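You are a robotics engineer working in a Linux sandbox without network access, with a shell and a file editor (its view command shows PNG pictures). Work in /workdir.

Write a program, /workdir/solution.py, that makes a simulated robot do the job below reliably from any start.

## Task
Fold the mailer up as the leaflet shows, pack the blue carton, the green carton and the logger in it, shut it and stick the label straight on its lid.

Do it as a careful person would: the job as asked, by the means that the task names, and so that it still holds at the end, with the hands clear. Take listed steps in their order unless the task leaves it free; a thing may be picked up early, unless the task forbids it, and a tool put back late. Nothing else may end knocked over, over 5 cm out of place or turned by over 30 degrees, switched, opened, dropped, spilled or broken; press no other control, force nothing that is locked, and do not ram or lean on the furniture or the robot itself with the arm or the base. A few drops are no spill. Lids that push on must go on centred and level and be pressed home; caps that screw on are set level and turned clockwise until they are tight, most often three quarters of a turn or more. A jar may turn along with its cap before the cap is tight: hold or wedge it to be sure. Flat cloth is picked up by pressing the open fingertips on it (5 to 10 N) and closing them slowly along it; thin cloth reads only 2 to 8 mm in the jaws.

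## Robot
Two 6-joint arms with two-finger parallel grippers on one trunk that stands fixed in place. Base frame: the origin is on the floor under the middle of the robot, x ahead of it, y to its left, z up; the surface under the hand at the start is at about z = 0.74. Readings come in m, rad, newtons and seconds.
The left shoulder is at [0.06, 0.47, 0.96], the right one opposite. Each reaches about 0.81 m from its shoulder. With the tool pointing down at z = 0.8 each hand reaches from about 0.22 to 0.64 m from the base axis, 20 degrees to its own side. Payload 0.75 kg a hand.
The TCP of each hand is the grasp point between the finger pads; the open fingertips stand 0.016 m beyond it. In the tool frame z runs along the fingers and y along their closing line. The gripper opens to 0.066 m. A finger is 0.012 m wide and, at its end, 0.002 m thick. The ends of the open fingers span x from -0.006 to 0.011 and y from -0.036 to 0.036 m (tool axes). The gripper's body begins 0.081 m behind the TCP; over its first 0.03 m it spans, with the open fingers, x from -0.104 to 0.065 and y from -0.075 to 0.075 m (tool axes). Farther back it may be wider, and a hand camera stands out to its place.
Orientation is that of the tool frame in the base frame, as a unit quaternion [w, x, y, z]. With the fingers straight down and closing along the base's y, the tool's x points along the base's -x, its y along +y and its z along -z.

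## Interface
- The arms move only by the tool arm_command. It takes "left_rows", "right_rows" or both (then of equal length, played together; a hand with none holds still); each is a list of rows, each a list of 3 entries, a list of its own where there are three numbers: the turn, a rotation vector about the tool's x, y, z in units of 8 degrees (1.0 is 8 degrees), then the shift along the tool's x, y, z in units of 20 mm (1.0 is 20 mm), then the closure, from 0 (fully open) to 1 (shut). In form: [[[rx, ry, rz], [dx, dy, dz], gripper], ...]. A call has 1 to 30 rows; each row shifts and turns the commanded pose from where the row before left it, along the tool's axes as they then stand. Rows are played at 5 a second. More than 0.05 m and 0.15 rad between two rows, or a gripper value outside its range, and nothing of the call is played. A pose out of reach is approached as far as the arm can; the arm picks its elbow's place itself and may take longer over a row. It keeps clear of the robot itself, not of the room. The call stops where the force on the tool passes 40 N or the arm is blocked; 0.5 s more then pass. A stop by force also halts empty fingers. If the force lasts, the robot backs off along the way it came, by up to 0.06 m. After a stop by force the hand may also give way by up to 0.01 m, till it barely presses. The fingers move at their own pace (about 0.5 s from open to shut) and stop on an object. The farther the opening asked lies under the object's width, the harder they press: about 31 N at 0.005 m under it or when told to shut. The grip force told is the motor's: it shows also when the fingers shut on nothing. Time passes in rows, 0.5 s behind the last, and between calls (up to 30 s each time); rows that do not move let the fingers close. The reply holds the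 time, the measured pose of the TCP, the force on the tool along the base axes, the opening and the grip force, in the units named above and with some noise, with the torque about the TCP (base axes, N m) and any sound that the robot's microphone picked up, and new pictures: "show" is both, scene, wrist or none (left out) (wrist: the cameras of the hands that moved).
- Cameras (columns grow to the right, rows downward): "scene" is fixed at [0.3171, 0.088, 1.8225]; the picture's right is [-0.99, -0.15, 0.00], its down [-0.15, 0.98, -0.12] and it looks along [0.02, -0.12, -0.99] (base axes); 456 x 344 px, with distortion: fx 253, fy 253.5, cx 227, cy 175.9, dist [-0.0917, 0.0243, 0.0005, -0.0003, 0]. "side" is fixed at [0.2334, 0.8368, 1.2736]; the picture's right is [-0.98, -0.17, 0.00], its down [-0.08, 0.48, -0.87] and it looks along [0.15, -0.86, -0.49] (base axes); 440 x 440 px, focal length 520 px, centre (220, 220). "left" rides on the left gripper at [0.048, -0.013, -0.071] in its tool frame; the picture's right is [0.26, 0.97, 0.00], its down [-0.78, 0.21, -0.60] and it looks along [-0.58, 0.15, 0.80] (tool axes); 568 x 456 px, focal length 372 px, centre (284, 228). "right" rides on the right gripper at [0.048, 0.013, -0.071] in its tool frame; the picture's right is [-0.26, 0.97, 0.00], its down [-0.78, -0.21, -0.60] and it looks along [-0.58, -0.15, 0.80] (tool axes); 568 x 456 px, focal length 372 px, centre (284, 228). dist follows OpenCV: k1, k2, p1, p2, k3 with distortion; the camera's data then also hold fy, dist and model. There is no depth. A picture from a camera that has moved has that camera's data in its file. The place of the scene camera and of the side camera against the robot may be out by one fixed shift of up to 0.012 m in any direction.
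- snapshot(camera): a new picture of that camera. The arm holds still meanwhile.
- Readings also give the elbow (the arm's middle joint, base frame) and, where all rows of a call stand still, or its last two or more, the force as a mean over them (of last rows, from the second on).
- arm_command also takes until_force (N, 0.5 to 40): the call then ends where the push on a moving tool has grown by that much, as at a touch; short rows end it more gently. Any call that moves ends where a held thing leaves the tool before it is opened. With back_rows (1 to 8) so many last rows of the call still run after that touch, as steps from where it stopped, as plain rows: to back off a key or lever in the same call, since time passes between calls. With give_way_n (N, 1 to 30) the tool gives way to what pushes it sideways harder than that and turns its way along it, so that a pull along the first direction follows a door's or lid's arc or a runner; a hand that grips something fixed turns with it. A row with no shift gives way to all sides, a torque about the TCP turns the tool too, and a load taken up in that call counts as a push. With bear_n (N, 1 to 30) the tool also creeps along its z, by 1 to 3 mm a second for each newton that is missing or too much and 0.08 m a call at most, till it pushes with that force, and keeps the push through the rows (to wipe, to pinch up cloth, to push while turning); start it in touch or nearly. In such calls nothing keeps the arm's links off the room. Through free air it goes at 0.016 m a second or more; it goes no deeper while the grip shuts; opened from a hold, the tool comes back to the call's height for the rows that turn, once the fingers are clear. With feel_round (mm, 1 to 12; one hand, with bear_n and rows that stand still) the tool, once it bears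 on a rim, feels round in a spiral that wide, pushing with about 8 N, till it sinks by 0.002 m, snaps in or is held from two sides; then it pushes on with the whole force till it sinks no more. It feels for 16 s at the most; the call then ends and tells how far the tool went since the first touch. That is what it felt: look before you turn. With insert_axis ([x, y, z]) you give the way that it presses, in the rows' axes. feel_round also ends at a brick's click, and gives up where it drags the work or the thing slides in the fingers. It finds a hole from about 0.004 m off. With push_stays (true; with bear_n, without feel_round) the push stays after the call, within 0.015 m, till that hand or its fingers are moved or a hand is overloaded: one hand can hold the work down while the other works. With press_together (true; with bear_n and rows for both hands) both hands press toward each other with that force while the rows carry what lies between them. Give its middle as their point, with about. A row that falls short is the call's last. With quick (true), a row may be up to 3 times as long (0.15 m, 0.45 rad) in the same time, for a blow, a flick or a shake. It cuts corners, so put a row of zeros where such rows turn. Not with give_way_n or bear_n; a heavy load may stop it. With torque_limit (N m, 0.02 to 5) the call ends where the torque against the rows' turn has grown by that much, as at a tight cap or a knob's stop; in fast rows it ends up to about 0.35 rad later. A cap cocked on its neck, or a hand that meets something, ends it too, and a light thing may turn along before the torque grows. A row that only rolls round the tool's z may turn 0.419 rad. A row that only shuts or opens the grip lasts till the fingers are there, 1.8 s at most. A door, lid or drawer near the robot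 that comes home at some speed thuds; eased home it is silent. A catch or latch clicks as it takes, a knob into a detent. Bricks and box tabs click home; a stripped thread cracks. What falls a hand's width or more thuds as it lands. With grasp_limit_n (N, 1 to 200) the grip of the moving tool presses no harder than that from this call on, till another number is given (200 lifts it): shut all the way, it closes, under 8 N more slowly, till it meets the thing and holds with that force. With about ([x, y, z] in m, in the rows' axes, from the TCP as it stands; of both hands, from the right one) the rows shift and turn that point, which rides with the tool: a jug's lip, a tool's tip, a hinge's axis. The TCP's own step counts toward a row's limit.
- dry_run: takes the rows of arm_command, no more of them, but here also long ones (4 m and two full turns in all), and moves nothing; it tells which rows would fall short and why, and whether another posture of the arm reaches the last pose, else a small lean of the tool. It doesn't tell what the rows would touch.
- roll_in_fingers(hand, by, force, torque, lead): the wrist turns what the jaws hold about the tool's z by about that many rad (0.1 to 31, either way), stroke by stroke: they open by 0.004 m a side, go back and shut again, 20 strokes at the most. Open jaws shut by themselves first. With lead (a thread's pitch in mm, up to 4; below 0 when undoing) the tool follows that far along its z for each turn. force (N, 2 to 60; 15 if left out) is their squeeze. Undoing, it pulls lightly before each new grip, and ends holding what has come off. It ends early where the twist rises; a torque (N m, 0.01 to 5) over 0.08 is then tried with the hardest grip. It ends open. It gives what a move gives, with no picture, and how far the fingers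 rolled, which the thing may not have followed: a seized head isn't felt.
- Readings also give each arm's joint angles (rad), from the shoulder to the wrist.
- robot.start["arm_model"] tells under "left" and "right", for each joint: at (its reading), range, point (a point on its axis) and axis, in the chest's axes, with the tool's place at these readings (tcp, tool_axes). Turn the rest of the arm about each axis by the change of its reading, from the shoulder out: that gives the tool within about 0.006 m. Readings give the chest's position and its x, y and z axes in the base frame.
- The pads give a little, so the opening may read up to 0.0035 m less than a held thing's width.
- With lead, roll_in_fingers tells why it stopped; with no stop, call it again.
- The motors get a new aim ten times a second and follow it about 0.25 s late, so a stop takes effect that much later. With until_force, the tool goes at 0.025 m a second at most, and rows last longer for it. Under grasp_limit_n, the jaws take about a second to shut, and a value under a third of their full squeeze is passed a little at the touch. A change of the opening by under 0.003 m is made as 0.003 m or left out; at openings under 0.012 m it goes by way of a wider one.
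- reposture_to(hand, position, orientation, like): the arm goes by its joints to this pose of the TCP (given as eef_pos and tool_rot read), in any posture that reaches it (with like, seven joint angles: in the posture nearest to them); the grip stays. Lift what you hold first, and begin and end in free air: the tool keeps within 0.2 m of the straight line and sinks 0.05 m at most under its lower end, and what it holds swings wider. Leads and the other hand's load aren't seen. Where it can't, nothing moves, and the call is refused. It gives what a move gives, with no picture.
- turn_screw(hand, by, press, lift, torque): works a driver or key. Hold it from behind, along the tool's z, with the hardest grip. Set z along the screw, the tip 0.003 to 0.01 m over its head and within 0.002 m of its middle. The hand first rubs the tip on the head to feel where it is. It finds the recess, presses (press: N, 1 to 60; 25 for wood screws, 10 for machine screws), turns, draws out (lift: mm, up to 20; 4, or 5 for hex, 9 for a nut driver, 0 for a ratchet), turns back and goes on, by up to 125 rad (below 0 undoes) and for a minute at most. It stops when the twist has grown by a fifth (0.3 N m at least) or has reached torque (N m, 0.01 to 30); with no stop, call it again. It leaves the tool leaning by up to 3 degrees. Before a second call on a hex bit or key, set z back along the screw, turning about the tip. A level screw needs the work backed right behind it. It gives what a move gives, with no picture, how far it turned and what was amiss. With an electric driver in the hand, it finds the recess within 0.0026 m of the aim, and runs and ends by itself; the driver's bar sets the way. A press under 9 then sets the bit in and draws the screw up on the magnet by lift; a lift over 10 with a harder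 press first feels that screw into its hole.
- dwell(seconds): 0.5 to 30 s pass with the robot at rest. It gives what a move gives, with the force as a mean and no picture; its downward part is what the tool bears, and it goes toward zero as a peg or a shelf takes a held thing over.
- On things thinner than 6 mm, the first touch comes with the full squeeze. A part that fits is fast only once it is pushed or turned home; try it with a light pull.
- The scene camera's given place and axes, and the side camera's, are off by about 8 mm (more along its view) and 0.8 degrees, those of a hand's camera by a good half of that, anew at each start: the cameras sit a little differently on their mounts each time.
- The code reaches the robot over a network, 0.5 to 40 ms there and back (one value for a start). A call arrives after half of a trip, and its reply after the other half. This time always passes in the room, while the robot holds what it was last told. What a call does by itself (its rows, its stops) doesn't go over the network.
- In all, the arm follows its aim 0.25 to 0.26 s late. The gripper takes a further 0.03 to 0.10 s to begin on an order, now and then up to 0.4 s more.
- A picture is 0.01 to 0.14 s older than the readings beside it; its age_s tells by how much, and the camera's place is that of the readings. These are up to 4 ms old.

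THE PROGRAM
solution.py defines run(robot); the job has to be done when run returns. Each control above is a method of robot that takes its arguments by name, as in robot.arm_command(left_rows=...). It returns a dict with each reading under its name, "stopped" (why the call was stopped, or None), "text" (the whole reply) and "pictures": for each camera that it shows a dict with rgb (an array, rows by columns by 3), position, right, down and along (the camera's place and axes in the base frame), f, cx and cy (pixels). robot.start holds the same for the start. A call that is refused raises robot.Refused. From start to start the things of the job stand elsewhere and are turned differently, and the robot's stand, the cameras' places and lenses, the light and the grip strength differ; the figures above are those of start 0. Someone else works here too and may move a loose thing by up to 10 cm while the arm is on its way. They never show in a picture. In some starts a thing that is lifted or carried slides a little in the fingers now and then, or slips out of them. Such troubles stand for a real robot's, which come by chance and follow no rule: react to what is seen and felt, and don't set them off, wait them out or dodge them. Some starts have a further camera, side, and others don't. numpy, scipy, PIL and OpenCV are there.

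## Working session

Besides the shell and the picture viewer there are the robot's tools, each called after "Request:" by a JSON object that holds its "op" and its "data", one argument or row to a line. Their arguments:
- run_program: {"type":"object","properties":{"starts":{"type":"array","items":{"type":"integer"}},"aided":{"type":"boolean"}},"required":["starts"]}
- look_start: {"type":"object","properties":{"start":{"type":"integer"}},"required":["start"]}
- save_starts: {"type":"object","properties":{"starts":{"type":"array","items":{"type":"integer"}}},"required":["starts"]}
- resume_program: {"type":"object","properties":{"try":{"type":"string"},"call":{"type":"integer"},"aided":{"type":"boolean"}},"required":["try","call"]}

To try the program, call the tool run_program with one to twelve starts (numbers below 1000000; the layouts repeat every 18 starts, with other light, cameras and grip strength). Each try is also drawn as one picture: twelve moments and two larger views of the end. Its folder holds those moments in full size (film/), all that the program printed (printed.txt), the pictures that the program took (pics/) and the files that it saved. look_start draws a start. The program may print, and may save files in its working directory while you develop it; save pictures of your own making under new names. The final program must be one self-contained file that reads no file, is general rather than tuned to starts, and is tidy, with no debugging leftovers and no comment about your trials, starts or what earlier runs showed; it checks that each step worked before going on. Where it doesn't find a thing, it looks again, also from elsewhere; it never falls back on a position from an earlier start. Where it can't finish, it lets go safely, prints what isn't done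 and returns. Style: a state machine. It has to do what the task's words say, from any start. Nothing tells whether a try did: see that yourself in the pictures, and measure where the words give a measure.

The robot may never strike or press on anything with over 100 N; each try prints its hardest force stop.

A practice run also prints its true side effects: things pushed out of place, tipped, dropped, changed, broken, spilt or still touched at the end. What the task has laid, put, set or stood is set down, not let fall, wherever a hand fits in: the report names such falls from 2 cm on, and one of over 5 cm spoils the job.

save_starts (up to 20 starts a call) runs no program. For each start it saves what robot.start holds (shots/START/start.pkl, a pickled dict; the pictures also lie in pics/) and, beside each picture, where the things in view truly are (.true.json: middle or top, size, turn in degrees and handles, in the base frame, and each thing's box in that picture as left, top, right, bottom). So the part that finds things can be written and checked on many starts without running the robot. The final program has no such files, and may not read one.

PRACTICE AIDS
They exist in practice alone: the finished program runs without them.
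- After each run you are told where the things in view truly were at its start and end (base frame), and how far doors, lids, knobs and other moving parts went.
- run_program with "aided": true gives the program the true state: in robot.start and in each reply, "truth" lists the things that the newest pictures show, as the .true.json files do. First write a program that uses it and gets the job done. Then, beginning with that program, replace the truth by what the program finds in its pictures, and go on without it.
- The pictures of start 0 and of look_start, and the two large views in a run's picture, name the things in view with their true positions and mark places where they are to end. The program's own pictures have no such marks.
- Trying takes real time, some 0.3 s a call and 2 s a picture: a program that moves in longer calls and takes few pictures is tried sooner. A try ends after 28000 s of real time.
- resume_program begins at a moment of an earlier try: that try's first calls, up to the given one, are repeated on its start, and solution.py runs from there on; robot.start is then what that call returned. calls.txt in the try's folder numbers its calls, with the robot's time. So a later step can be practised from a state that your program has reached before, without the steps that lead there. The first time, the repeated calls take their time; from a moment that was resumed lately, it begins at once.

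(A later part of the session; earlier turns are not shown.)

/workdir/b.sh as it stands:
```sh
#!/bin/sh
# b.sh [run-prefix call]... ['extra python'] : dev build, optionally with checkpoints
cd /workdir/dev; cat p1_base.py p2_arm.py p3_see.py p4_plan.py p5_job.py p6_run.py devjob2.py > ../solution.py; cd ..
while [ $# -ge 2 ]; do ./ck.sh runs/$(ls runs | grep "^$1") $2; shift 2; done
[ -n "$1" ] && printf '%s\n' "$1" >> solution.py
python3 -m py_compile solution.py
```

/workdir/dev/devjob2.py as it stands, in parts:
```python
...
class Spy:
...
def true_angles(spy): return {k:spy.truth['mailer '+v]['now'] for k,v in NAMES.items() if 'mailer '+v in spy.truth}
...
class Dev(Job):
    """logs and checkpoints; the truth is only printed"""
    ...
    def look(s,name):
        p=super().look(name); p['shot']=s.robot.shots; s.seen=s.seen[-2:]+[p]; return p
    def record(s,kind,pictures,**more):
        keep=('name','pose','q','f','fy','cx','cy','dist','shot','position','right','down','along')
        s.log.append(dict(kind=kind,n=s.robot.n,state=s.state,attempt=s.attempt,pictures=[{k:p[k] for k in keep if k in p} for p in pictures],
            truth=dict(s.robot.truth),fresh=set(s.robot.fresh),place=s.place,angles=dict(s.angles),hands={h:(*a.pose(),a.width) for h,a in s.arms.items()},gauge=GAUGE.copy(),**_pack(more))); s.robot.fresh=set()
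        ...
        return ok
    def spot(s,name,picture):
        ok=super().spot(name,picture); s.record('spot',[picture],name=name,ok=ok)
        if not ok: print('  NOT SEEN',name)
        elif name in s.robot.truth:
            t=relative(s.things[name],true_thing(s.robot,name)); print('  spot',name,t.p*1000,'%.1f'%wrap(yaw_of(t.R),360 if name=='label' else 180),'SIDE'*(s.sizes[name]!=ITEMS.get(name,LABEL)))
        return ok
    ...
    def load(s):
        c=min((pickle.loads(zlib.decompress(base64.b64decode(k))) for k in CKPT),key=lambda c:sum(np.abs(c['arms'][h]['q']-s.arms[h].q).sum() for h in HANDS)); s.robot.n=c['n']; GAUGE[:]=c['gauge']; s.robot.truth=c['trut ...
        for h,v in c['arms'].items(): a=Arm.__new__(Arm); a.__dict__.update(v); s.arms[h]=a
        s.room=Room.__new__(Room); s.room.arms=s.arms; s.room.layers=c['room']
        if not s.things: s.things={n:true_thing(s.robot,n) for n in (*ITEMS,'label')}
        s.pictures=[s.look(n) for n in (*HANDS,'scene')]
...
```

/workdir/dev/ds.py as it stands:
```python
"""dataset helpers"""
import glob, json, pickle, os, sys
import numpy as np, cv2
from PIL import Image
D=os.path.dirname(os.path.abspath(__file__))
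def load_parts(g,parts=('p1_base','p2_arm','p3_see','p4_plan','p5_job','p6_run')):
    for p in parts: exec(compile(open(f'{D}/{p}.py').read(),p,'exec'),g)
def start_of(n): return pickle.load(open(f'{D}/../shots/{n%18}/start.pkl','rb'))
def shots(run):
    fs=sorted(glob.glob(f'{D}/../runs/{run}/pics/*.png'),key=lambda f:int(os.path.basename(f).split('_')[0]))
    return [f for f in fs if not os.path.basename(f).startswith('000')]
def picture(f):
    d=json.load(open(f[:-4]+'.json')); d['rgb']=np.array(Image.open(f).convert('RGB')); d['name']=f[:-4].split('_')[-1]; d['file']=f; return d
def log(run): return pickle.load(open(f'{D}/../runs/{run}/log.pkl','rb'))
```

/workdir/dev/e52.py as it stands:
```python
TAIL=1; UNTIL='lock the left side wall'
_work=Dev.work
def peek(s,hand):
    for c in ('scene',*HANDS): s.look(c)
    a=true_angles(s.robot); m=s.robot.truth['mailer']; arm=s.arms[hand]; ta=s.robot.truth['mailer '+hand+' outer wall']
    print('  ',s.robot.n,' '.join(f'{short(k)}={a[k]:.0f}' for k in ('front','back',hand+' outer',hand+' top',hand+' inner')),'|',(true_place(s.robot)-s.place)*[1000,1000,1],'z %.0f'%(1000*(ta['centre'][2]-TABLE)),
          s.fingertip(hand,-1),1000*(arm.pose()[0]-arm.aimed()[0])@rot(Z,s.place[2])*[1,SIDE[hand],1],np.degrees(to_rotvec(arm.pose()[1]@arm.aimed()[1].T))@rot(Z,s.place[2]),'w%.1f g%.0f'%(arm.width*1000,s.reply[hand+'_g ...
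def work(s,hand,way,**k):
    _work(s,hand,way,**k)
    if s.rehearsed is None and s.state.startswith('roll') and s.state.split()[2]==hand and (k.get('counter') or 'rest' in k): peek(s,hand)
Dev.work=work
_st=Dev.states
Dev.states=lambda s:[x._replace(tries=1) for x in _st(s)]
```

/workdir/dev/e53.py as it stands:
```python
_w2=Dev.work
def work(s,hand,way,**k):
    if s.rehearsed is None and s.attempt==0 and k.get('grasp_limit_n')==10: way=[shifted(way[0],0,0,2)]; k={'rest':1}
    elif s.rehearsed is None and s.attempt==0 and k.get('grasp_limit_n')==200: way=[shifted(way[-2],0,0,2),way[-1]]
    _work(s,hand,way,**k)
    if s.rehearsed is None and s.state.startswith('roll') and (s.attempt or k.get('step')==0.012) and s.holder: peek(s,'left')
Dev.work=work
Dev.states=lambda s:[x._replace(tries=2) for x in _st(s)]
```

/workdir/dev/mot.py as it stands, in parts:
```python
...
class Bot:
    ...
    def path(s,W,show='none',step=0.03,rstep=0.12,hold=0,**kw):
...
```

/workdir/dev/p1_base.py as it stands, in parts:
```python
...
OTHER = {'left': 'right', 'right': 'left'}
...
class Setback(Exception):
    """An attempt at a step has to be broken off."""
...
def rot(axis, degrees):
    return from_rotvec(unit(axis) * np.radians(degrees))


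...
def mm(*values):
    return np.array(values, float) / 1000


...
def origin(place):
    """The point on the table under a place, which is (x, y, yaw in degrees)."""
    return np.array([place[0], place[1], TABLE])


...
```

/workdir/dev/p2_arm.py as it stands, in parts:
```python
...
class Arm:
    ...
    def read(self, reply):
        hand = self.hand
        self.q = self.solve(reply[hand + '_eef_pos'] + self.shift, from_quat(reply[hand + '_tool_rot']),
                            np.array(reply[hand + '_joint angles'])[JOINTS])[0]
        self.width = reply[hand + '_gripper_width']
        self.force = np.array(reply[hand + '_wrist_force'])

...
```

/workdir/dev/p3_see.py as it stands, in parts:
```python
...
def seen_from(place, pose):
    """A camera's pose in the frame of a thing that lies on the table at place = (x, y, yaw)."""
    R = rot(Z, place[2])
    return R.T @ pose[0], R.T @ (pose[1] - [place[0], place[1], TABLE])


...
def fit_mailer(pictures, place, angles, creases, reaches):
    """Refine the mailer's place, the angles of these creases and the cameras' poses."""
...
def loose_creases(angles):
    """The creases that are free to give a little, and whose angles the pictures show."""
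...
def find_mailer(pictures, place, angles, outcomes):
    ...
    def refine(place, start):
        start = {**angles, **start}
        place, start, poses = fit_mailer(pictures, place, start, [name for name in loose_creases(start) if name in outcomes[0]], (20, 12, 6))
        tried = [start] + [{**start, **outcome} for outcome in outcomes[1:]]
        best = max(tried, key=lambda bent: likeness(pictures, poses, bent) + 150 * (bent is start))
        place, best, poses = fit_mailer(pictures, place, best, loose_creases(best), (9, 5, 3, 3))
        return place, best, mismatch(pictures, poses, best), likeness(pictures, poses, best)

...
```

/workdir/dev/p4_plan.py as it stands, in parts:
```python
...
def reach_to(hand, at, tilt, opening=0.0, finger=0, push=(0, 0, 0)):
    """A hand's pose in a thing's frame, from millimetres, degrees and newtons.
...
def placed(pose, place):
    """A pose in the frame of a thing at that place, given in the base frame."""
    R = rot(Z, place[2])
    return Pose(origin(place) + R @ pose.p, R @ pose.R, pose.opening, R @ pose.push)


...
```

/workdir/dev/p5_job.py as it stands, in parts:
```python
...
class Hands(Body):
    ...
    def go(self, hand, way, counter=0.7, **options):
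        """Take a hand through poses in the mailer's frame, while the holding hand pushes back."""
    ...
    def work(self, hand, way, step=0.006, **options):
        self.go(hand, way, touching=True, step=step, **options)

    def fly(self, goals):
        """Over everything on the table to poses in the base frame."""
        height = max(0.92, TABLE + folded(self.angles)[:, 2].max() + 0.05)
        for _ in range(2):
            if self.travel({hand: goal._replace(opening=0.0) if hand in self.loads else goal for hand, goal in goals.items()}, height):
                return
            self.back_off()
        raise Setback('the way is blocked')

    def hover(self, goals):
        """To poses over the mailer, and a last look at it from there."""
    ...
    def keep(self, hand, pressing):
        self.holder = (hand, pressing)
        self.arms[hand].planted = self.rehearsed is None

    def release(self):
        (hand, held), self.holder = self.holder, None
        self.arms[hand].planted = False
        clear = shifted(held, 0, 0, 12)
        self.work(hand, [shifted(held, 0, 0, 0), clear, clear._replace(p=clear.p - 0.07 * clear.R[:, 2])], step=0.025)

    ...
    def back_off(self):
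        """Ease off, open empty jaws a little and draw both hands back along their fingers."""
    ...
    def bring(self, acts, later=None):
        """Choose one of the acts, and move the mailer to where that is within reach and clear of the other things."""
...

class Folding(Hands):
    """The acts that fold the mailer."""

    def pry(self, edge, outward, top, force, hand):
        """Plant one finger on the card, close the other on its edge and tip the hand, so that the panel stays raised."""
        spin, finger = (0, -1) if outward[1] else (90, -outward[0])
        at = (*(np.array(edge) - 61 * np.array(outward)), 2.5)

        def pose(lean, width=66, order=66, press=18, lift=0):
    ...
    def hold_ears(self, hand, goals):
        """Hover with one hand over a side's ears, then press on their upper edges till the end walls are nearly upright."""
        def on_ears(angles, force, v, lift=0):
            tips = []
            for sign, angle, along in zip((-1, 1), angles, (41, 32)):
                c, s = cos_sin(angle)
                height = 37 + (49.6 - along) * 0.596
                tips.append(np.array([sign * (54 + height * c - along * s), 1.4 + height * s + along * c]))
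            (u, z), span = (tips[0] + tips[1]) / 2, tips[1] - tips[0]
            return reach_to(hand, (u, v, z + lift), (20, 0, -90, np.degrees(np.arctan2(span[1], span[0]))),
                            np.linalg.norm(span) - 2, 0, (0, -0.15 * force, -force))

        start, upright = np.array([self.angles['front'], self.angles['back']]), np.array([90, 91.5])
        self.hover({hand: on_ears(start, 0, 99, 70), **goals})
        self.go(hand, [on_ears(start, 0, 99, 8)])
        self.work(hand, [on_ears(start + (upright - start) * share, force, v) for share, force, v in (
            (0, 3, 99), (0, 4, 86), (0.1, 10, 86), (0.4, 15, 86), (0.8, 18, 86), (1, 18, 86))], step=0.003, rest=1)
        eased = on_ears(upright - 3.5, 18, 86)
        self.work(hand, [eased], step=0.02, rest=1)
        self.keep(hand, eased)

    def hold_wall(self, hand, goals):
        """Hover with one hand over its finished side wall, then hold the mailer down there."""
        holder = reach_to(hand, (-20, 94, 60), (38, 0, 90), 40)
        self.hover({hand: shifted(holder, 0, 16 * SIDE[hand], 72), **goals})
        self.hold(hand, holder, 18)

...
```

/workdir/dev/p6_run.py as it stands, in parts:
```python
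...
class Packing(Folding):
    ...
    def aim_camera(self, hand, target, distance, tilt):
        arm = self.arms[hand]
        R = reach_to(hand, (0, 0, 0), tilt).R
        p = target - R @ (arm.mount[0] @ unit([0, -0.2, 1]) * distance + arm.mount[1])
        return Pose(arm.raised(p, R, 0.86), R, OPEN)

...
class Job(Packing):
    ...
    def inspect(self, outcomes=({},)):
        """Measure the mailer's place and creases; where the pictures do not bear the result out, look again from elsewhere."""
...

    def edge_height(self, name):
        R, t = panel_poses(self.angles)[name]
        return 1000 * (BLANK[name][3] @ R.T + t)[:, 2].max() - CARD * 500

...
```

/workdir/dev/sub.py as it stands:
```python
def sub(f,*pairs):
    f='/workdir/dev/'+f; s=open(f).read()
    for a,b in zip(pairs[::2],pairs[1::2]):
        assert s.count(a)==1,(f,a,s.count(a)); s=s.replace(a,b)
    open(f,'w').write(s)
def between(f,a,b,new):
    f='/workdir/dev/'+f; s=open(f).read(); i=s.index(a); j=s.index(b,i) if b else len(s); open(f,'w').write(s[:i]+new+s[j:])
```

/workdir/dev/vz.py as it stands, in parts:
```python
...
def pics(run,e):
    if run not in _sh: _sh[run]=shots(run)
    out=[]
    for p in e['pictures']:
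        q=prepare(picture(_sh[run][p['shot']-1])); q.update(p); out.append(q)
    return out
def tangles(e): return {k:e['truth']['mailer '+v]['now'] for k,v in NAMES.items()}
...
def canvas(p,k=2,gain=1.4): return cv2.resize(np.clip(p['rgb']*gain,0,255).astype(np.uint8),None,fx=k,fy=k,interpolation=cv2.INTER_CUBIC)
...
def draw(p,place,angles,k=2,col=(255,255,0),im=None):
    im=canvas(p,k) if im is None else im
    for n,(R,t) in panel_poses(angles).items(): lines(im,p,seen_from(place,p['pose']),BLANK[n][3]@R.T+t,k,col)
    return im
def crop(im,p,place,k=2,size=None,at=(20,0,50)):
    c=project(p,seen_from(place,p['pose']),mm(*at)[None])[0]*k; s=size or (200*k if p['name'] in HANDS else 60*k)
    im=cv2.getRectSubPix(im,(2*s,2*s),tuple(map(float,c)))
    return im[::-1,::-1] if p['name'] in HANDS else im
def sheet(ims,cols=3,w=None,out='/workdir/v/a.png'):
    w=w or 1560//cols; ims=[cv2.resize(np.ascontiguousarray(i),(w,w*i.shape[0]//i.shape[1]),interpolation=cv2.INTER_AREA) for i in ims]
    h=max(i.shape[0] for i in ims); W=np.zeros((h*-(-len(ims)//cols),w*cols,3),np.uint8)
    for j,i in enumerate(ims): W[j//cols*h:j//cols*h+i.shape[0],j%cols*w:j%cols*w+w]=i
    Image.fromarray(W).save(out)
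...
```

Request:
{"op": "resume_program", "data": {
  "try": "074_start59",
  "call": 359,
  "aided": true
}}

```text
start 59: the program ran to its end; ended at 775 s after 78 calls; force stops 0; side effects: none; picture: runs/082_start59/film.png
truly, at the start (base frame, m): mailer middle [0.283, 0.015, 0.741], turned -90.0 degrees; blue carton middle [0.377, 0.322, 0.763], turned -94.0 degrees; mailer inside top [0.287, 0.015, 0.743], turned -90.0 degrees; green carton middle [0.303, 0.328, 0.758], turned -94.0 degrees; logger middle [0.231, 0.334, 0.757], turned -94.0 degrees; label middle [0.35, -0.379, 0.815], turned -61.0 degrees; mailer right back ear middle [0.363, -0.101, 0.741], turned to 0.0 degrees (shut 90.0, open 0.0); sample board middle [0.303, 0.328, 0.744], turned -94.0 degrees; mailer right outer wall middle [0.283, -0.109, 0.741], turned to -0.0 degrees (shut 90.0, open 0.0); mailer back wall middle [0.364, 0.015, 0.741], turned to -0.0 degrees (shut 90.0, open 0.0); mailer right lid wing middle [0.445, -0.089, 0.741], turned to 0.0 degrees (shut 90.0, open 0.0); mailer right wall top middle [0.283, -0.14, 0.741], turned to 0.0 degrees (shut 90.0, open 0.0); mailer lid middle [0.444, 0.016, 0.741], turned to -0.0 degrees (shut 90.0, open 0.0); mailer right inner wall middle [0.284, -0.17, 0.741], turned to 0.0 degrees (shut 90.0, open 0.0); mailer right front ear middle [0.203, -0.102, 0.741], turned to -0.0 degrees (shut 90.0, open 0.0); mailer left inner wall middle [0.282, 0.199, 0.741], turned to 0.0 degrees (shut 90.0, open 0.0)
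truly, at the end (base frame, m): mailer middle [0.461, -0.026, 0.741], turned -107.0 degrees; blue carton middle [0.377, 0.322, 0.763], turned -94.0 degrees; mailer inside top [0.465, -0.027, 0.743], turned -107.0 degrees; green carton middle [0.303, 0.328, 0.758], turned -94.0 degrees; logger middle [0.231, 0.334, 0.757], turned -94.0 degrees; label middle [0.35, -0.379, 0.815], turned -61.0 degrees; sample board middle [0.303, 0.328, 0.744], turned -94.0 degrees; mailer right inner wall middle [0.416, -0.176, 0.806], turned to 15.6 degrees (shut 90.0, open 0.0); label feeder middle [0.383, -0.361, 0.777], turned -61.0 degrees; mailer right wall top middle [0.421, -0.16, 0.781], turned to 0.6 degrees (shut 90.0, open 0.0); mailer right front ear middle [0.397, -0.108, 0.772], turned to 79.3 degrees (shut 90.0, open 0.0); mailer right outer wall middle [0.428, -0.138, 0.76], turned to 41.9 degrees (shut 90.0, open 0.0); mailer right lid wing middle [0.508, -0.149, 0.847], turned to -1.4 degrees (shut 90.0, open 0.0); mailer right back ear middle [0.469, -0.129, 0.772], turned to 79.4 degrees (shut 90.0, open 0.0); mailer front wall middle [0.403, -0.009, 0.768], turned to 76.6 degrees (shut 90.0, open 0.0); mailer left front ear middle [0.453, 0.077, 0.772], turned to 80.6 degrees (shut 90.0, open 0.0)
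truly, parts that move: mailer right back ear turns from 90 (shut) to 0 (open) degrees: 0 at the start, 0 to 115.7 on the way, 79.4 at the end; mailer right outer wall turns from 90 (shut) to 0 (open) degrees: -0 at the start, -0 to 43.2 on the way, 41.9 at the end; mailer back wall turns from 90 (shut) to 0 (open) degrees: -0 at the start, -0 to 89.1 on the way, 86.2 at the end; mailer right lid wing turns from 90 (shut) to 0 (open) degrees: 0 at the start, -5.9 to 0.5 on the way, -1.4 at the end; mailer right wall top turns from 90 (shut) to 0 (open) degrees: 0 at the start, 0 to 0.6 on the way, 0.6 at the end; mailer lid turns from 90 (shut) to 0 (open) degrees: -0 at the start, -1.5 to 0.1 on the way, -1.5 at the end; mailer right inner wall turns from 90 (shut) to 0 (open) degrees: 0 at the start, 0 to 15.6 on the way, 15.6 at the end; mailer right front ear turns from 90 (shut) to 0 (open) degrees: -0 at the start, -0 to 108.1 on the way, 79.3 at the end
undone ['roll the left inner wall in'] calls 437 real 210 s
```

```bash
cd /workdir; cat runs/$(ls runs | tail -1)/out.txt | cut -c1-200
```

```text
362 roll the left inner wall in
  drag [460. -30. -20.]
  [374] front=78(77) | [461.1 -27.1 -17.7] [-0.6  0.2  0.3] 
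   391 front=82 back=84 Lo=78 Lt=32 Li=60 | [-0.4 -0.2  0.7] z 29 [-15.2 113.1 143.3] [ 0.8  0.1 -0.5] [-0.2  0.   0. ] w66.0 g0 [-0.1 -1.  -6. ]
  [397] back=76(84) Lbe=78(87) Lo=38(40) Lt=42(32) Li=56(60) | [461.2 -25.7 -17.7] [ 0.5 -0.3 -0.7] 
   409 front=82 back=85 Lo=90 Lt=35 Li=63 | [-0.5  0.3  0.7] z 29 [-16.4  37.   73.2] [-0.5 -1.4 -0.7] [-0.3  0.1  0.2] w66.0 g0 [-9.3  9.7  1.4]
   413 front=82 back=85 Lo=88 Lt=54 Li=105 | [-0.5 -2.7  0.7] z 29 [-11.   67.7  15.3] [-2.  -4.3 -1.1] [-0.4 -0.1 -0.2] w31.7 g0 [-7.6  9.3  6.1]
   417 front=82 back=85 Lo=90 Lt=60 Li=120 | [-1.5 -4.7  0.7] z 32 [-8.9 82.6 20.3] [-0.1 -6.2  4.3] [-1.4 -0.7  1.3] w9.2 g30 [  6.6 -11.8  -3.6]
   421 front=82 back=85 Lo=90 Lt=61 Li=119 | [-1.5 -4.7  0.7] z 29 [-10.2  83.   14.6] [-1.5 -5.7  0.8] [-1.4 -0.6  1.7] w10.6 g9 [  6.6 -11.7  25. ]
   425 front=82 back=85 Lo=72 Lt=35 Li=70 | [-2.5 -4.7  0.7] z 28 [-6.3 45.7 13.3] [2.3 4.6 1.2] [ 0.1 -0.3  0.5] w66.0 g0 [-6.6 11.3  3. ]
   429 front=82 back=86 Lo=72 Lt=35 Li=69 | [-2.5 -4.7  0.7] z 28 [-17.  112.2 143.6] [-1.  -0.6 -0. ] [ 0.1 -0.4  0.1] w66.0 g0 [ 0.  -1.2 -6. ]
  [435] Lbe=90(87) Lfe=89(81) Lo=51(51) Lt=49(35) Li=63(69) Rbe=101(79) Rfe=103(79) | [461.8 -25.7 -17. ] [ 1.1  0.6 -0. ] 
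could not roll the left inner wall in: it did not work in 2 attempts
undone ['roll the left inner wall in'] calls 437 real 210 s
```

```bash
cd /workdir; python3 - <<'E'
exec(open('/workdir/dev/sub.py').read())
sub('p3_see.py',"[{**start, **outcome} for outcome in outcomes[1:]]","[{**rest, **outcome} for rest in (angles, start) for outcome in outcomes[1:]]")
between('p5_job.py',"        start, upright = np.array([self.angles['front']","    def hold_wall","""        start, aim = np.array([self.angles['front'], self.angles['back']]), np.full(2, UPRIGHT)
        self.hover({hand: on_ears(start, 0, 99, 70)})
        self.go(hand, [on_ears(start, 0, 99, 8)])
        self.work(hand, [on_ears(start + (aim - start) * share, force, v) for share, force, v in (
            (0, 3, 99), (0, 6, 98), (0, 6, 88), (0.1, 10, 88), (0.4, 15, 88), (0.8, 18, 88), (1, 18, 88))], step=0.003, rest=1)
        for _ in range(4):
            self.keep(hand, on_ears(aim, 18, 88))
            lack = UPRIGHT - self.end_walls(OTHER[hand]) if self.rehearsed is None else np.zeros(2)
            if np.abs(lack).max() < 1.8:
                return self.approach(goals)
            aim = aim + np.clip(lack, -4, 5)
            self.work(hand, [on_ears(aim, 18, 88)], step=0.002, turn=0.02, rest=1)
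        raise Setback('the front and back walls do not come upright')

""")
sub('p5_job.py',"angles, (41, 32)):","angles, (42, 33)):",
"class Folding(Hands):","UPRIGHT = 88.0     # lower end walls block an inner wall with their ears, higher ones with their edges\n\n\nclass Folding(Hands):",
"""                return
            self.back_off()
        raise Setback('the way is blocked')
""","""                return
            if self.holder:
                break
            self.back_off()
        raise Setback('the way is blocked')

    def approach(self, goals):
        if self.rehearsed is None:
            self.fly({hand: placed(goal, self.place) for hand, goal in goals.items()})
        else:
            self.rehearsed += goals.items()
""")
sub('p6_run.py',"    def edge_height(self, name):","""    def end_walls(self, hand):
        \"\"\"The angles of the front and the back wall, as one hand sees them while the other holds them.\"\"\"
        self.fly({hand: self.aim_camera(hand, origin(self.place) + mm(0, 0, 20), 0.36, (11, 5, 65))})
        pictures = [self.look(hand), self.look('scene')]
        poses = [seen_from(self.place, picture['pose']) for picture in pictures]
        guesses = [{**self.angles, 'front': a, 'back': b} for a in range(72, 93, 4) for b in range(72, 93, 4)]
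        angles = fit_mailer(pictures, self.place, max(guesses, key=partial(likeness, pictures, poses)), ['front', 'back'], (12, 6, 3, 3))[1]
        return np.array([angles['front'], angles['back']])

    def edge_height(self, name):""")
sub('devjob2.py',"    def spot(s,name,picture):","""    def end_walls(s,hand):
        r=super().end_walls(hand); s.record('walls',s.seen[-2:]); a=true_angles(s.robot); print('  walls',r,[a.get(k) for k in ('front','back','left back ear','left front ear','right back ear','right front ear')]); return r
    def spot(s,name,picture):""")
E
./b.sh 074_start57 361 074_start59 359 074_start65 374 "$(cat dev/e52.py dev/e53.py)"
```

```text
(no output)
```

Request:
{"op": "resume_program", "data": {
  "try": "074_start59",
  "call": 359,
  "aided": true
}}

```text
start 59: the program ran to its end; ended at 767 s after 79 calls; force stops 0; side effects: none; picture: runs/083_start59/film.png
truly, at the start (base frame, m): mailer middle [0.283, 0.015, 0.741], turned -90.0 degrees; blue carton middle [0.377, 0.322, 0.763], turned -94.0 degrees; mailer inside top [0.287, 0.015, 0.743], turned -90.0 degrees; green carton middle [0.303, 0.328, 0.758], turned -94.0 degrees; logger middle [0.231, 0.334, 0.757], turned -94.0 degrees; label middle [0.35, -0.379, 0.815], turned -61.0 degrees; mailer right back ear middle [0.363, -0.101, 0.741], turned to 0.0 degrees (shut 90.0, open 0.0); sample board middle [0.303, 0.328, 0.744], turned -94.0 degrees; mailer right outer wall middle [0.283, -0.109, 0.741], turned to -0.0 degrees (shut 90.0, open 0.0); mailer back wall middle [0.364, 0.015, 0.741], turned to -0.0 degrees (shut 90.0, open 0.0); mailer right lid wing middle [0.445, -0.089, 0.741], turned to 0.0 degrees (shut 90.0, open 0.0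); mailer right wall top middle [0.283, -0.14, 0.741], turned to 0.0 degrees (shut 90.0, open 0.0); mailer lid middle [0.444, 0.016, 0.741], turned to -0.0 degrees (shut 90.0, open 0.0); mailer right inner wall middle [0.284, -0.17, 0.741], turned to 0.0 degrees (shut 90.0, open 0.0); mailer right front ear middle [0.203, -0.102, 0.741], turned to -0.0 degrees (shut 90.0, open 0.0); mailer left inner wall middle [0.282, 0.199, 0.741], turned to 0.0 degrees (shut 90.0, open 0.0)
truly, at the end (base frame, m): mailer middle [0.446, -0.008, 0.741], turned -111.0 degrees; blue carton middle [0.377, 0.322, 0.763], turned -94.0 degrees; mailer inside top [0.45, -0.009, 0.743], turned -111.0 degrees; green carton middle [0.303, 0.328, 0.758], turned -94.0 degrees; logger middle [0.231, 0.334, 0.757], turned -94.0 degrees; label middle [0.35, -0.379, 0.815], turned -61.0 degrees; sample board middle [0.303, 0.328, 0.744], turned -94.0 degrees; mailer right inner wall middle [0.392, -0.153, 0.807], turned to 15.6 degrees (shut 90.0, open 0.0); mailer right wall top middle [0.398, -0.137, 0.781], turned to 0.6 degrees (shut 90.0, open 0.0); label feeder middle [0.383, -0.361, 0.777], turned -61.0 degrees; mailer right front ear middle [0.377, -0.085, 0.772], turned to 79.2 degrees (shut 90.0, open 0.0); mailer right outer wall middle [0.405, -0.116, 0.76], turned to 43.0 degrees (shut 90.0, open 0.0); mailer left front ear middle [0.445, 0.096, 0.772], turned to 80.6 degrees (shut 90.0, open 0.0); mailer front wall middle [0.39, 0.013, 0.768], turned to 76.6 degrees (shut 90.0, open 0.0); mailer right back ear middle [0.457, -0.115, 0.776], turned to 79.4 degrees (shut 90.0, open 0.0); mailer right lid wing middle [0.515, -0.145, 0.833], turned to -1.5 degrees (shut 90.0, open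 0.0)
truly, parts that move: mailer right back ear turns from 90 (shut) to 0 (open) degrees: 0 at the start, 0 to 100.7 on the way, 79.4 at the end; mailer right outer wall turns from 90 (shut) to 0 (open) degrees: -0 at the start, -0 to 43.2 on the way, 43 at the end; mailer back wall turns from 90 (shut) to 0 (open) degrees: -0 at the start, -0 to 87.7 on the way, 58.3 at the end; mailer right lid wing turns from 90 (shut) to 0 (open) degrees: 0 at the start, -7.4 to 0.5 on the way, -1.5 at the end; mailer right wall top turns from 90 (shut) to 0 (open) degrees: 0 at the start, 0 to 0.6 on the way, 0.6 at the end; mailer lid turns from 90 (shut) to 0 (open) degrees: -0 at the start, -7.6 to 1.1 on the way, -1.5 at the end; mailer right inner wall turns from 90 (shut) to 0 (open) degrees: 0 at the start, 0 to 15.6 on the way, 15.6 at the end; mailer right front ear turns from 90 (shut) to 0 (open) degrees: -0 at the start, -0 to 91.3 on the way, 79.2 at the end
undone ['roll the left inner wall in'] calls 438 real 154 s
```

```bash
cd /workdir; cat runs/$(ls runs | tail -1)/out.txt | cut -c1-200
```

```text
362 roll the left inner wall in
  drag [460. -20. -20.]
  [374] front=78(77) | [460.  -17.8 -18.3] [ 0.3  0.6 -0.3] 
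  walls [86.4 83.8] [85.2, 85.2, 76.8, 80.6, 100.7, 90.7]
  walls [78.7 83.4] [76.6, 85.4, 76.8, 80.6, 98.1, 79.2]
  walls [78.6 85.7] [76.6, 87.4, 76.8, 80.6, 99.0, 79.2]
roll the left inner wall in: the right hand cannot reach [ 0.4 -0.1  0.8]
  [396] back=76(78) lid=3(1) | [460.2 -15.7 -18.5] [-0.5  0.6 -0.5] 
  walls [88.3 82.2] [87.2, 86.3, 76.8, 80.6, 97.1, 90.8]
   409 front=86 back=88 Lo=43 Lt=1 Li=15 | [-1.5 -0.6 -0.5] z 21 [-149.2   70.3  223.4] [-0.4 -0.1 -1.3] [ 0.1  0.3 -0. ] w66.0 g0 [ 1.4 -0.1  3.3]
  walls [87.4 80.1] [86.3, 87.7, 76.8, 80.6, 98.2, 90.8]
   416 front=93 back=75 Lo=43 Lt=1 Li=15 | [-8.5  2.4 -1.5] z 21 [-149.9   69.4  224.5] [-1.1 -0.9 -0.3] [-0.2  0.   0.1] w66.0 g0 [-0.4 -0.2  3.7]
  walls [93.4 72.1] [92.6, 75.3, 76.8, 80.6, 96.1, 88.0]
   423 front=92 back=64 Lo=43 Lt=1 Li=15 | [-10.5   3.4  -2.5] z 21 [-150.9   70.6  222.9] [-2.   0.2 -1.7] [ 0.2  0.2 -0.1] w66.0 g0 [0.5 0.3 3.1]
  walls [93.3 61. ] [92.5, 64.0, 76.8, 80.6, 95.5, 87.9]
   430 front=92 back=53 Lo=43 Lt=1 Li=15 | [-13.5   5.4  -2.5] z 21 [-149.7   69.8  224.9] [-1.  -0.5  0.2] [-0.1  0.   0. ] w66.0 g0 [0.  0.  2.3]
roll the left inner wall in: the front and back walls do not come upright
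  [436] back=58(58) lid=-1(-2) tuck=20(14) Lo=44(40) | [445.8  -7.8 -20.5] [0.  0.5 0.5] 
could not roll the left inner wall in: it did not work in 2 attempts
undone ['roll the left inner wall in'] calls 438 real 154 s
```

```bash
cd /workdir/dev; cat > t1.py <<'E'
from vz import *
run='083_start59'; ims=[]
for e in [e for e in log(run) if e['kind']=='walls'][:5]:
    P=pics(run,e); ta=tangles(e); poses=[seen_from(e['place'],p['pose']) for p in P]
    g=[{**e['angles'],'front':a,'back':b} for a in range(72,93,4) for b in range(72,93,4)]
    st=max(g,key=partial(likeness,P,poses))
    out=[]
    for cr in (['front','back'],['front','back','lid'],loose_creases(st)):
        pl,a,_=fit_mailer(P,e['place'],st,cr,(12,6,3,3)); out.append([round(a[k],1) for k in ('front','back','lid')])
    print([ta[k] for k in ('front','back','lid','right wing','tuck')],st['front'],st['back'],*out,round(e['angles']['lid']))
    ims.append(crop(draw(P[0],pl,a),P[0],pl))
sheet(ims[:3],3,500)
E
python3 t1.py
```

```text
[85.2, 85.2, -1.1, -0.7, 13.7] 72 72 [np.float64(72.0), np.float64(72.0), np.float64(0.9)] [np.float64(72.0), np.float64(72.0), np.float64(0.9)] [np.float64(72.0), np.float64(72.0), np.float64(0.9)] 1
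[76.6, 85.4, -1.6, -1.5, 13.7] 72 72 [np.float64(72.0), np.float64(72.0), np.float64(0.9)] [np.float64(72.0), np.float64(72.0), np.float64(0.9)] [np.float64(72.0), np.float64(72.0), np.float64(0.9)] 1
[76.6, 87.4, -1.2, -1.0, 13.7] 72 72 [np.float64(72.0), np.float64(72.0), np.float64(0.9)] [np.float64(72.0), np.float64(72.0), np.float64(0.9)] [np.float64(72.0), np.float64(72.0), np.float64(0.9)] 1
[87.2, 86.3, -2.8, -2.7, 13.6] 72 72 [np.float64(72.0), np.float64(72.4), np.float64(2.7)] [np.float64(72.0), np.float64(72.4), np.float64(2.9)] [np.float64(72.0), np.float64(72.3), np.float64(2.9)] 3
[86.3, 87.7, -7.6, -7.4, 13.6] 72 72 [np.float64(72.0), np.float64(68.2), np.float64(2.7)] [np.float64(72.0), np.float64(68.6), np.float64(1.4)] [np.float64(72.0), np.float64(70.1), np.float64(2.2)] 3
```

View /workdir/v/a.png

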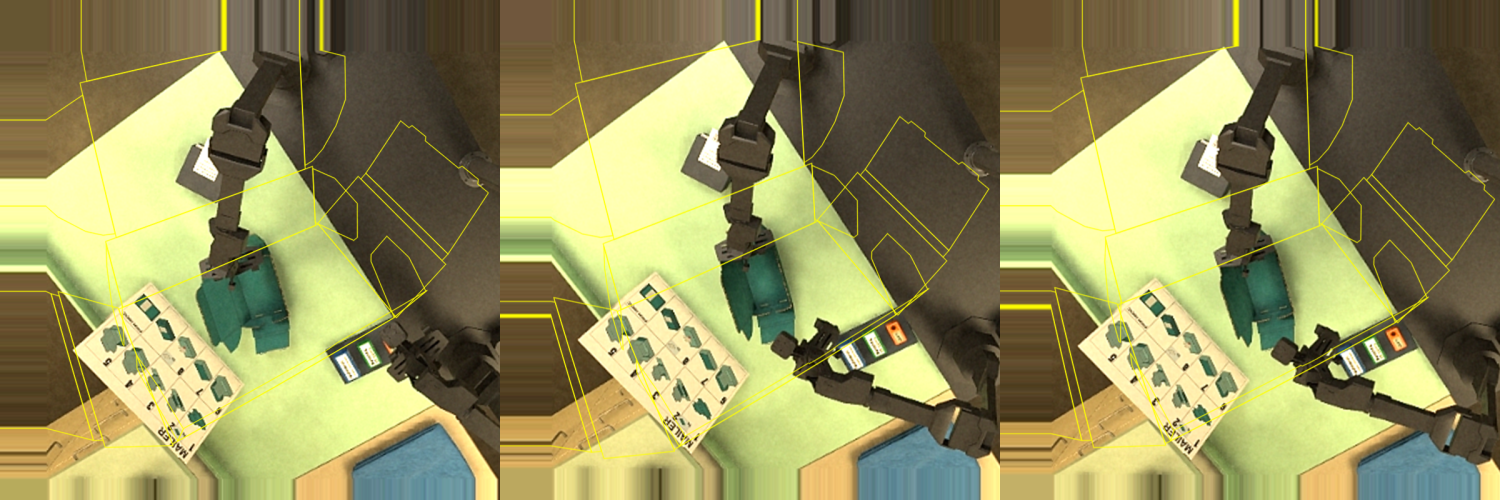

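```bash
cd /workdir/dev; python3 - <<'E'
exec(open('/workdir/dev/sub.py').read())
sub('ds.py',"    return [f for f in fs if not os.path.basename(f).startswith('000')]","    first=os.path.basename(fs[0]).split('_')[0]\n    return [f for f in fs if os.path.basename(f).split('_')[0]!=first]")
E
sed -i 's/round(a\[k\],1)/round(float(a[k]),1)/' t1.py; python3 t1.py
```

```text
[85.2, 85.2, -1.1, -0.7, 13.7] 84 84 [86.4, 83.8, 0.9] [86.3, 84.0, 0.6] [86.1, 83.9, -0.5] 1
[76.6, 85.4, -1.6, -1.5, 13.7] 76 84 [78.7, 83.4, 0.9] [78.7, 83.2, 1.1] [78.0, 83.6, -0.3] 1
[76.6, 87.4, -1.2, -1.0, 13.7] 76 88 [78.6, 85.7, 0.9] [78.6, 85.6, 1.1] [78.1, 85.8, -0.5] 1
[87.2, 86.3, -2.8, -2.7, 13.6] 88 84 [88.3, 82.2, 2.7] [88.2, 83.9, 0.3] [88.1, 84.2, -1.0] 3
[86.3, 87.7, -7.6, -7.4, 13.6] 88 80 [87.4, 80.1, 2.7] [87.5, 83.7, -2.1] [87.3, 83.3, -1.7] 3
```

View /workdir/v/a.png

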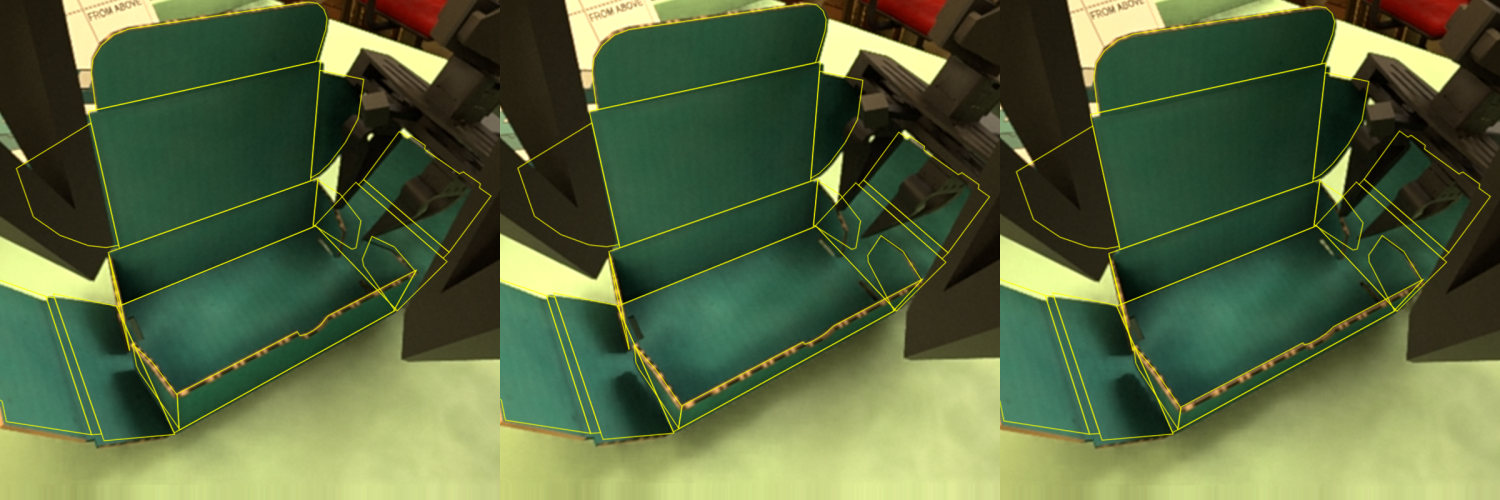

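```bash
cd /workdir; python3 - <<'E'
exec(open('/workdir/dev/sub.py').read())
between('p5_job.py',"        start, aim = np.array([self.angles['front']","    def hold_wall","""        start, past = np.array([self.angles['front'], self.angles['back']]), np.full(2, 95.0)
        self.hover({hand: on_ears(start, 0, 99, 70)})
        self.go(hand, [on_ears(start, 0, 99, 8)])
        self.work(hand, [on_ears(start + (past - start) * share, force, v) for share, force, v in (
            (0, 3, 99), (0.1, 6, 98), (0.15, 7, 87), (0.3, 12, 87), (0.6, 18, 87), (1, 18, 87))], step=0.003, rest=2)
        eased = on_ears(past - 4.5, 18, 87)
        self.work(hand, [eased], step=0.02, rest=1)
        self.keep(hand, eased)
        if self.rehearsed is None and (self.end_walls(OTHER[hand]) < (84, 81.5)).any():
            raise Setback('the front and back walls have not come upright')
        self.approach(goals)

""")
sub('p5_job.py',"angles, (42, 33)):","angles, (41, 27)):","UPRIGHT = 88.0     # lower end walls block an inner wall with their ears, higher ones with their edges\n\n\n","",
'''"""Hover with one hand over a side's ears, then press on their upper edges till the end walls are nearly upright."""''',
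'''"""Hold the end walls by one side's ears: press them to their stops, and ease them to just short of upright."""''')
sub('p6_run.py',"['front', 'back'], (12, 6, 3, 3))[1]","['front', 'back', 'lid'], (12, 6, 3, 3))[1]")
E
cat > dev/e54.py <<'E'
TAIL=1
def run2(robot):
    job=Dev(Spy(robot)); job.load(); s=job
    s.bring([partial(s.roll_side,'left')]); true=s.place.copy()
    _w=Dev.work
    def work(s,hand,way,**k):
        _w(s,hand,way,**k)
        if k.get('rest')==2:
            s.look('scene'); s.look('right'); a=true_angles(s.robot); print('    peak',[a[k] for k in ('front','back','right front ear','right back ear','lid')],'w%.1f'%(s.arms[hand].width*1000))
    Dev.work=work
    s.confirm=lambda hands: True
    for du,dv in ERR:
        true=s.place.copy(); s.place=true+[*(rot(Z,true[2])@mm(du,-dv,0))[:2],0]; print(du,dv)
        try: s.hold_ears('right',{})
        except Setback as e: print(e)
        except ValueError: pass
        s.release(); s.place=true; s.inspect()
ERR=((0,0),(2.5,0),(-2.5,0),(0,2.5),(0,-2.5))
E
./b.sh 074_start57 361 074_start59 359 074_start65 374 "$(cat dev/e54.py)"
```

```text
(no output)
```

Request:
{"op": "resume_program", "data": {
  "try": "074_start59",
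  "call": 359,
  "aided": true
}}

```text
start 59: the program ran to its end; ended at 802 s after 85 calls; force stops 0; side effects: none; picture: runs/084_start59/film.png
truly, at the start (base frame, m): mailer middle [0.283, 0.015, 0.741], turned -90.0 degrees; blue carton middle [0.377, 0.322, 0.763], turned -94.0 degrees; mailer inside top [0.287, 0.015, 0.743], turned -90.0 degrees; green carton middle [0.303, 0.328, 0.758], turned -94.0 degrees; logger middle [0.231, 0.334, 0.757], turned -94.0 degrees; label middle [0.35, -0.379, 0.815], turned -61.0 degrees; mailer right back ear middle [0.363, -0.101, 0.741], turned to 0.0 degrees (shut 90.0, open 0.0); sample board middle [0.303, 0.328, 0.744], turned -94.0 degrees; mailer right outer wall middle [0.283, -0.109, 0.741], turned to -0.0 degrees (shut 90.0, open 0.0); mailer back wall middle [0.364, 0.015, 0.741], turned to -0.0 degrees (shut 90.0, open 0.0); mailer right lid wing middle [0.445, -0.089, 0.741], turned to 0.0 degrees (shut 90.0, open 0.0); mailer right wall top middle [0.283, -0.14, 0.741], turned to 0.0 degrees (shut 90.0, open 0.0); mailer lid middle [0.444, 0.016, 0.741], turned to -0.0 degrees (shut 90.0, open 0.0); mailer right inner wall middle [0.284, -0.17, 0.741], turned to 0.0 degrees (shut 90.0, open 0.0); mailer right front ear middle [0.203, -0.102, 0.741], turned to -0.0 degrees (shut 90.0, open 0.0); mailer left inner wall middle [0.282, 0.199, 0.741], turned to 0.0 degrees (shut 90.0, open 0.0)
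truly, at the end (base frame, m): mailer middle [0.441, 0.043, 0.741], turned -104.0 degrees; blue carton middle [0.377, 0.322, 0.763], turned -94.0 degrees; mailer inside top [0.445, 0.042, 0.743], turned -104.0 degrees; green carton middle [0.303, 0.328, 0.758], turned -94.0 degrees; logger middle [0.231, 0.334, 0.757], turned -94.0 degrees; label middle [0.35, -0.379, 0.815], turned -61.0 degrees; mailer right inner wall middle [0.402, -0.114, 0.8], turned to 15.6 degrees (shut 90.0, open 0.0); mailer right lid wing middle [0.49, -0.077, 0.847], turned to -0.3 degrees (shut 90.0, open 0.0); mailer left inner wall middle [0.48, 0.2, 0.799], turned to 15.2 degrees (shut 90.0, open 0.0); mailer left lid wing middle [0.54, 0.126, 0.847], turned to 0.3 degrees (shut 90.0, open 0.0); mailer right wall top middle [0.406, -0.096, 0.777], turned to 0.6 degrees (shut 90.0, open 0.0); mailer left wall top middle [0.475, 0.182, 0.776], turned to 0.7 degrees (shut 90.0, open 0.0); mailer left front ear middle [0.427, 0.145, 0.773], turned to 80.6 degrees (shut 90.0, open 0.0); mailer right front ear middle [0.38, -0.042, 0.773], turned to 79.3 degrees (shut 90.0, open 0.0); mailer tuck flap middle [0.524, 0.022, 0.922], turned to 13.6 degrees (shut 90.0, open 0.0); mailer left outer wall middle [0.469, 0.157, 0.758], turned to 36.1 degrees (shut 90.0, open 0.0)
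truly, parts that move: mailer right back ear turns from 90 (shut) to 0 (open) degrees: 0 at the start, 0 to 107.3 on the way, 79.4 at the end; mailer right outer wall turns from 90 (shut) to 0 (open) degrees: -0 at the start, -0 to 43.2 on the way, 36.7 at the end; mailer back wall turns from 90 (shut) to 0 (open) degrees: -0 at the start, -0 to 92.6 on the way, 77.5 at the end; mailer right lid wing turns from 90 (shut) to 0 (open) degrees: 0 at the start, -1.4 to 0.5 on the way, -0.3 at the end; mailer right wall top turns from 90 (shut) to 0 (open) degrees: 0 at the start, 0 to 0.6 on the way, 0.6 at the end; mailer lid turns from 90 (shut) to 0 (open) degrees: -0 at the start, -1.3 to 2.8 on the way, 1.1 at the end; mailer right inner wall turns from 90 (shut) to 0 (open) degrees: 0 at the start, 0 to 15.6 on the way, 15.6 at the end; mailer right front ear turns from 90 (shut) to 0 (open) degrees: -0 at the start, -0 to 104.5 on the way, 79.3 at the end
  [444] lid=3(1) | [440.7  43.2 -14. ] [-0.1  0.6  0. ]
```

```bash
cd /workdir; cat runs/$(ls runs | tail -1)/out.txt | cut -c1-200
```

```text
  drag [460.  10. -10.]
  [374]  | [458.2  11.5  -8.4] [ 0.5  0.8 -0.4] 
0 0
    peak [90.8, 90.3, 86.9, 96.3, -0.9] w30.0
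  walls [88.3 84. ] [87.5, 85.8, 76.8, 80.6, 102.5, 90.0]
  [388] back=76(77) Lo=43(43) | [457.8  13.6  -9.4] [ 0.1  1.  -0.4] 
2.5 0
    peak [86.9, 87.8, 88.6, 99.5, -1.2] w30.4
  walls [84.5 81.5] [83.6, 83.6, 76.8, 80.6, 107.3, 92.5]
  [402] front=77(77) Lo=42(38) | [456.5  15.8  -9.6] [-0.2  0.1  0.4] 
-2.5 0
    peak [92.5, 89.6, 89.6, 91.0, -0.6] w30.4
  walls [90.  83.9] [89.0, 84.7, 76.8, 80.6, 97.2, 94.2]
  [416]  | [454.2  17.6  -9.7] [0.5 0.9 0.3] 
0 2.5
    peak [87.0, 77.4, 82.9, 91.4, 1.0] w31.7
  walls [77.3 76.7] [76.6, 76.7, 76.8, 80.6, 81.9, 79.2]
the front and back walls have not come upright
  [430] Ro=37(36) | [438.1  36.4 -13.7] [0.3 0.8 0.3] 
0 -2.5
    peak [86.5, 92.6, 104.0, 99.3, -0.8] w31.7
  walls [77.2 87.3] [75.6, 87.5, 76.8, 80.6, 99.8, 102.7]
the front and back walls have not come upright
  [444] lid=3(1) | [440.7  43.2 -14. ] [-0.1  0.6  0. ] 
```

```bash
cd /workdir/dev; ls ../runs/084_start59/pics | grep right.png | tr '\n' ' ' | sed 's/_right.png//g'; cat > t1.py <<'E'
from vz import *
fs=[f for f in shots('084_start59') if 'right' in f]
import sys
ims=[canvas(picture(f),1,1.8)[::-1,::-1][60:400,100:500] for f in fs[3::2]]
sheet(ims,5,310)
E
python3 t1.py
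```

```text
409 421 427 435 441 449 455 463 469 477 483 491 
```

View /workdir/v/a.png

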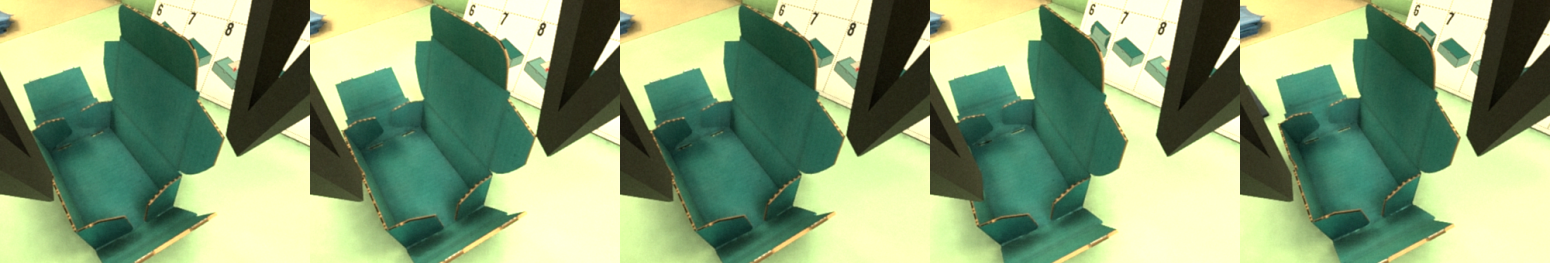

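```bash
cd /workdir/dev; sed -i 's/fs\[3::2\]/fs[2::2]/; s/\[60:400,100:500\]/[130:380,60:500]/; s/sheet(ims,5,310)/sheet(ims,3,500)/' t1.py; python3 t1.py
```

```text
(no output)
```

View /workdir/v/a.png

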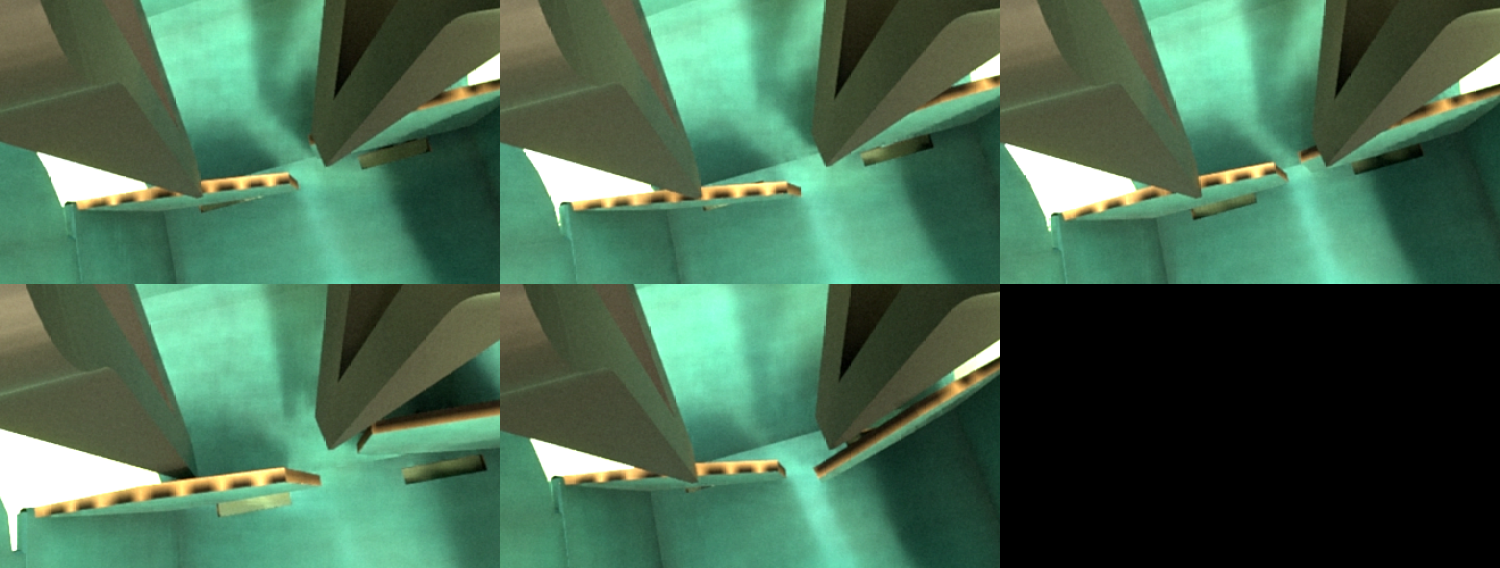

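```bash
cd /workdir; python3 - <<'E'
import sys; sys.path.insert(0,'dev')
from vz import *
for sp in (-94,-86):
    print(sp,[(1000*(lambda p:(p.p+p.R@mm(2.3,f*21,16)))(reach_to('left',(0,99,0),(20,0,sp,10),40))).round(1) for f in (-1,1)])
exec(open('/workdir/dev/sub.py').read())
sub('p5_job.py',"(0, 3, 99), (0.1, 6, 98), (0.15, 7, 87), (0.3, 12, 87), (0.6, 18, 87), (1, 18, 87))]","(0, 3, 98), (0, 4, 86), (0.1, 10, 86), (0.4, 15, 86), (0.8, 18, 86), (1, 18, 86))]",
"np.full(2, 95.0)","np.full(2, 93.5)","on_ears(past - 4.5, 18, 87)","on_ears(past - 3.5, 18, 86)","angles, (41, 27)):","angles, (41, 28)):")
E
```

```text
-94 [array([ 20.7, 100.4,   3.1]), array([-20.7,  97.6,  -3.1])]
-86 [array([20.5, 97.6,  4.1]), array([-20.5, 100.4,  -4.1])]
```

```bash
cd /workdir; python3 - <<'E'
exec(open('/workdir/dev/sub.py').read())
sub('p5_job.py',"(20, 0, -90, np.degrees(np.arctan2(span[1], span[0])))","(20, 0, -85, np.degrees(np.arctan2(span[1], span[0])))")
E
sed -i 's/^ERR=.*/ERR=((0,0),(2,0),(-2,0),(0,2),(0,-2),(0,0))/' dev/e54.py; echo "TAIL=0" >> dev/e54.py; sed -i 's/^TAIL=0/TAIL=40/' dev/e54.py
./b.sh 074_start57 361 074_start59 359 074_start65 374 "$(cat dev/e54.py)"
```

```text
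(no output)
```

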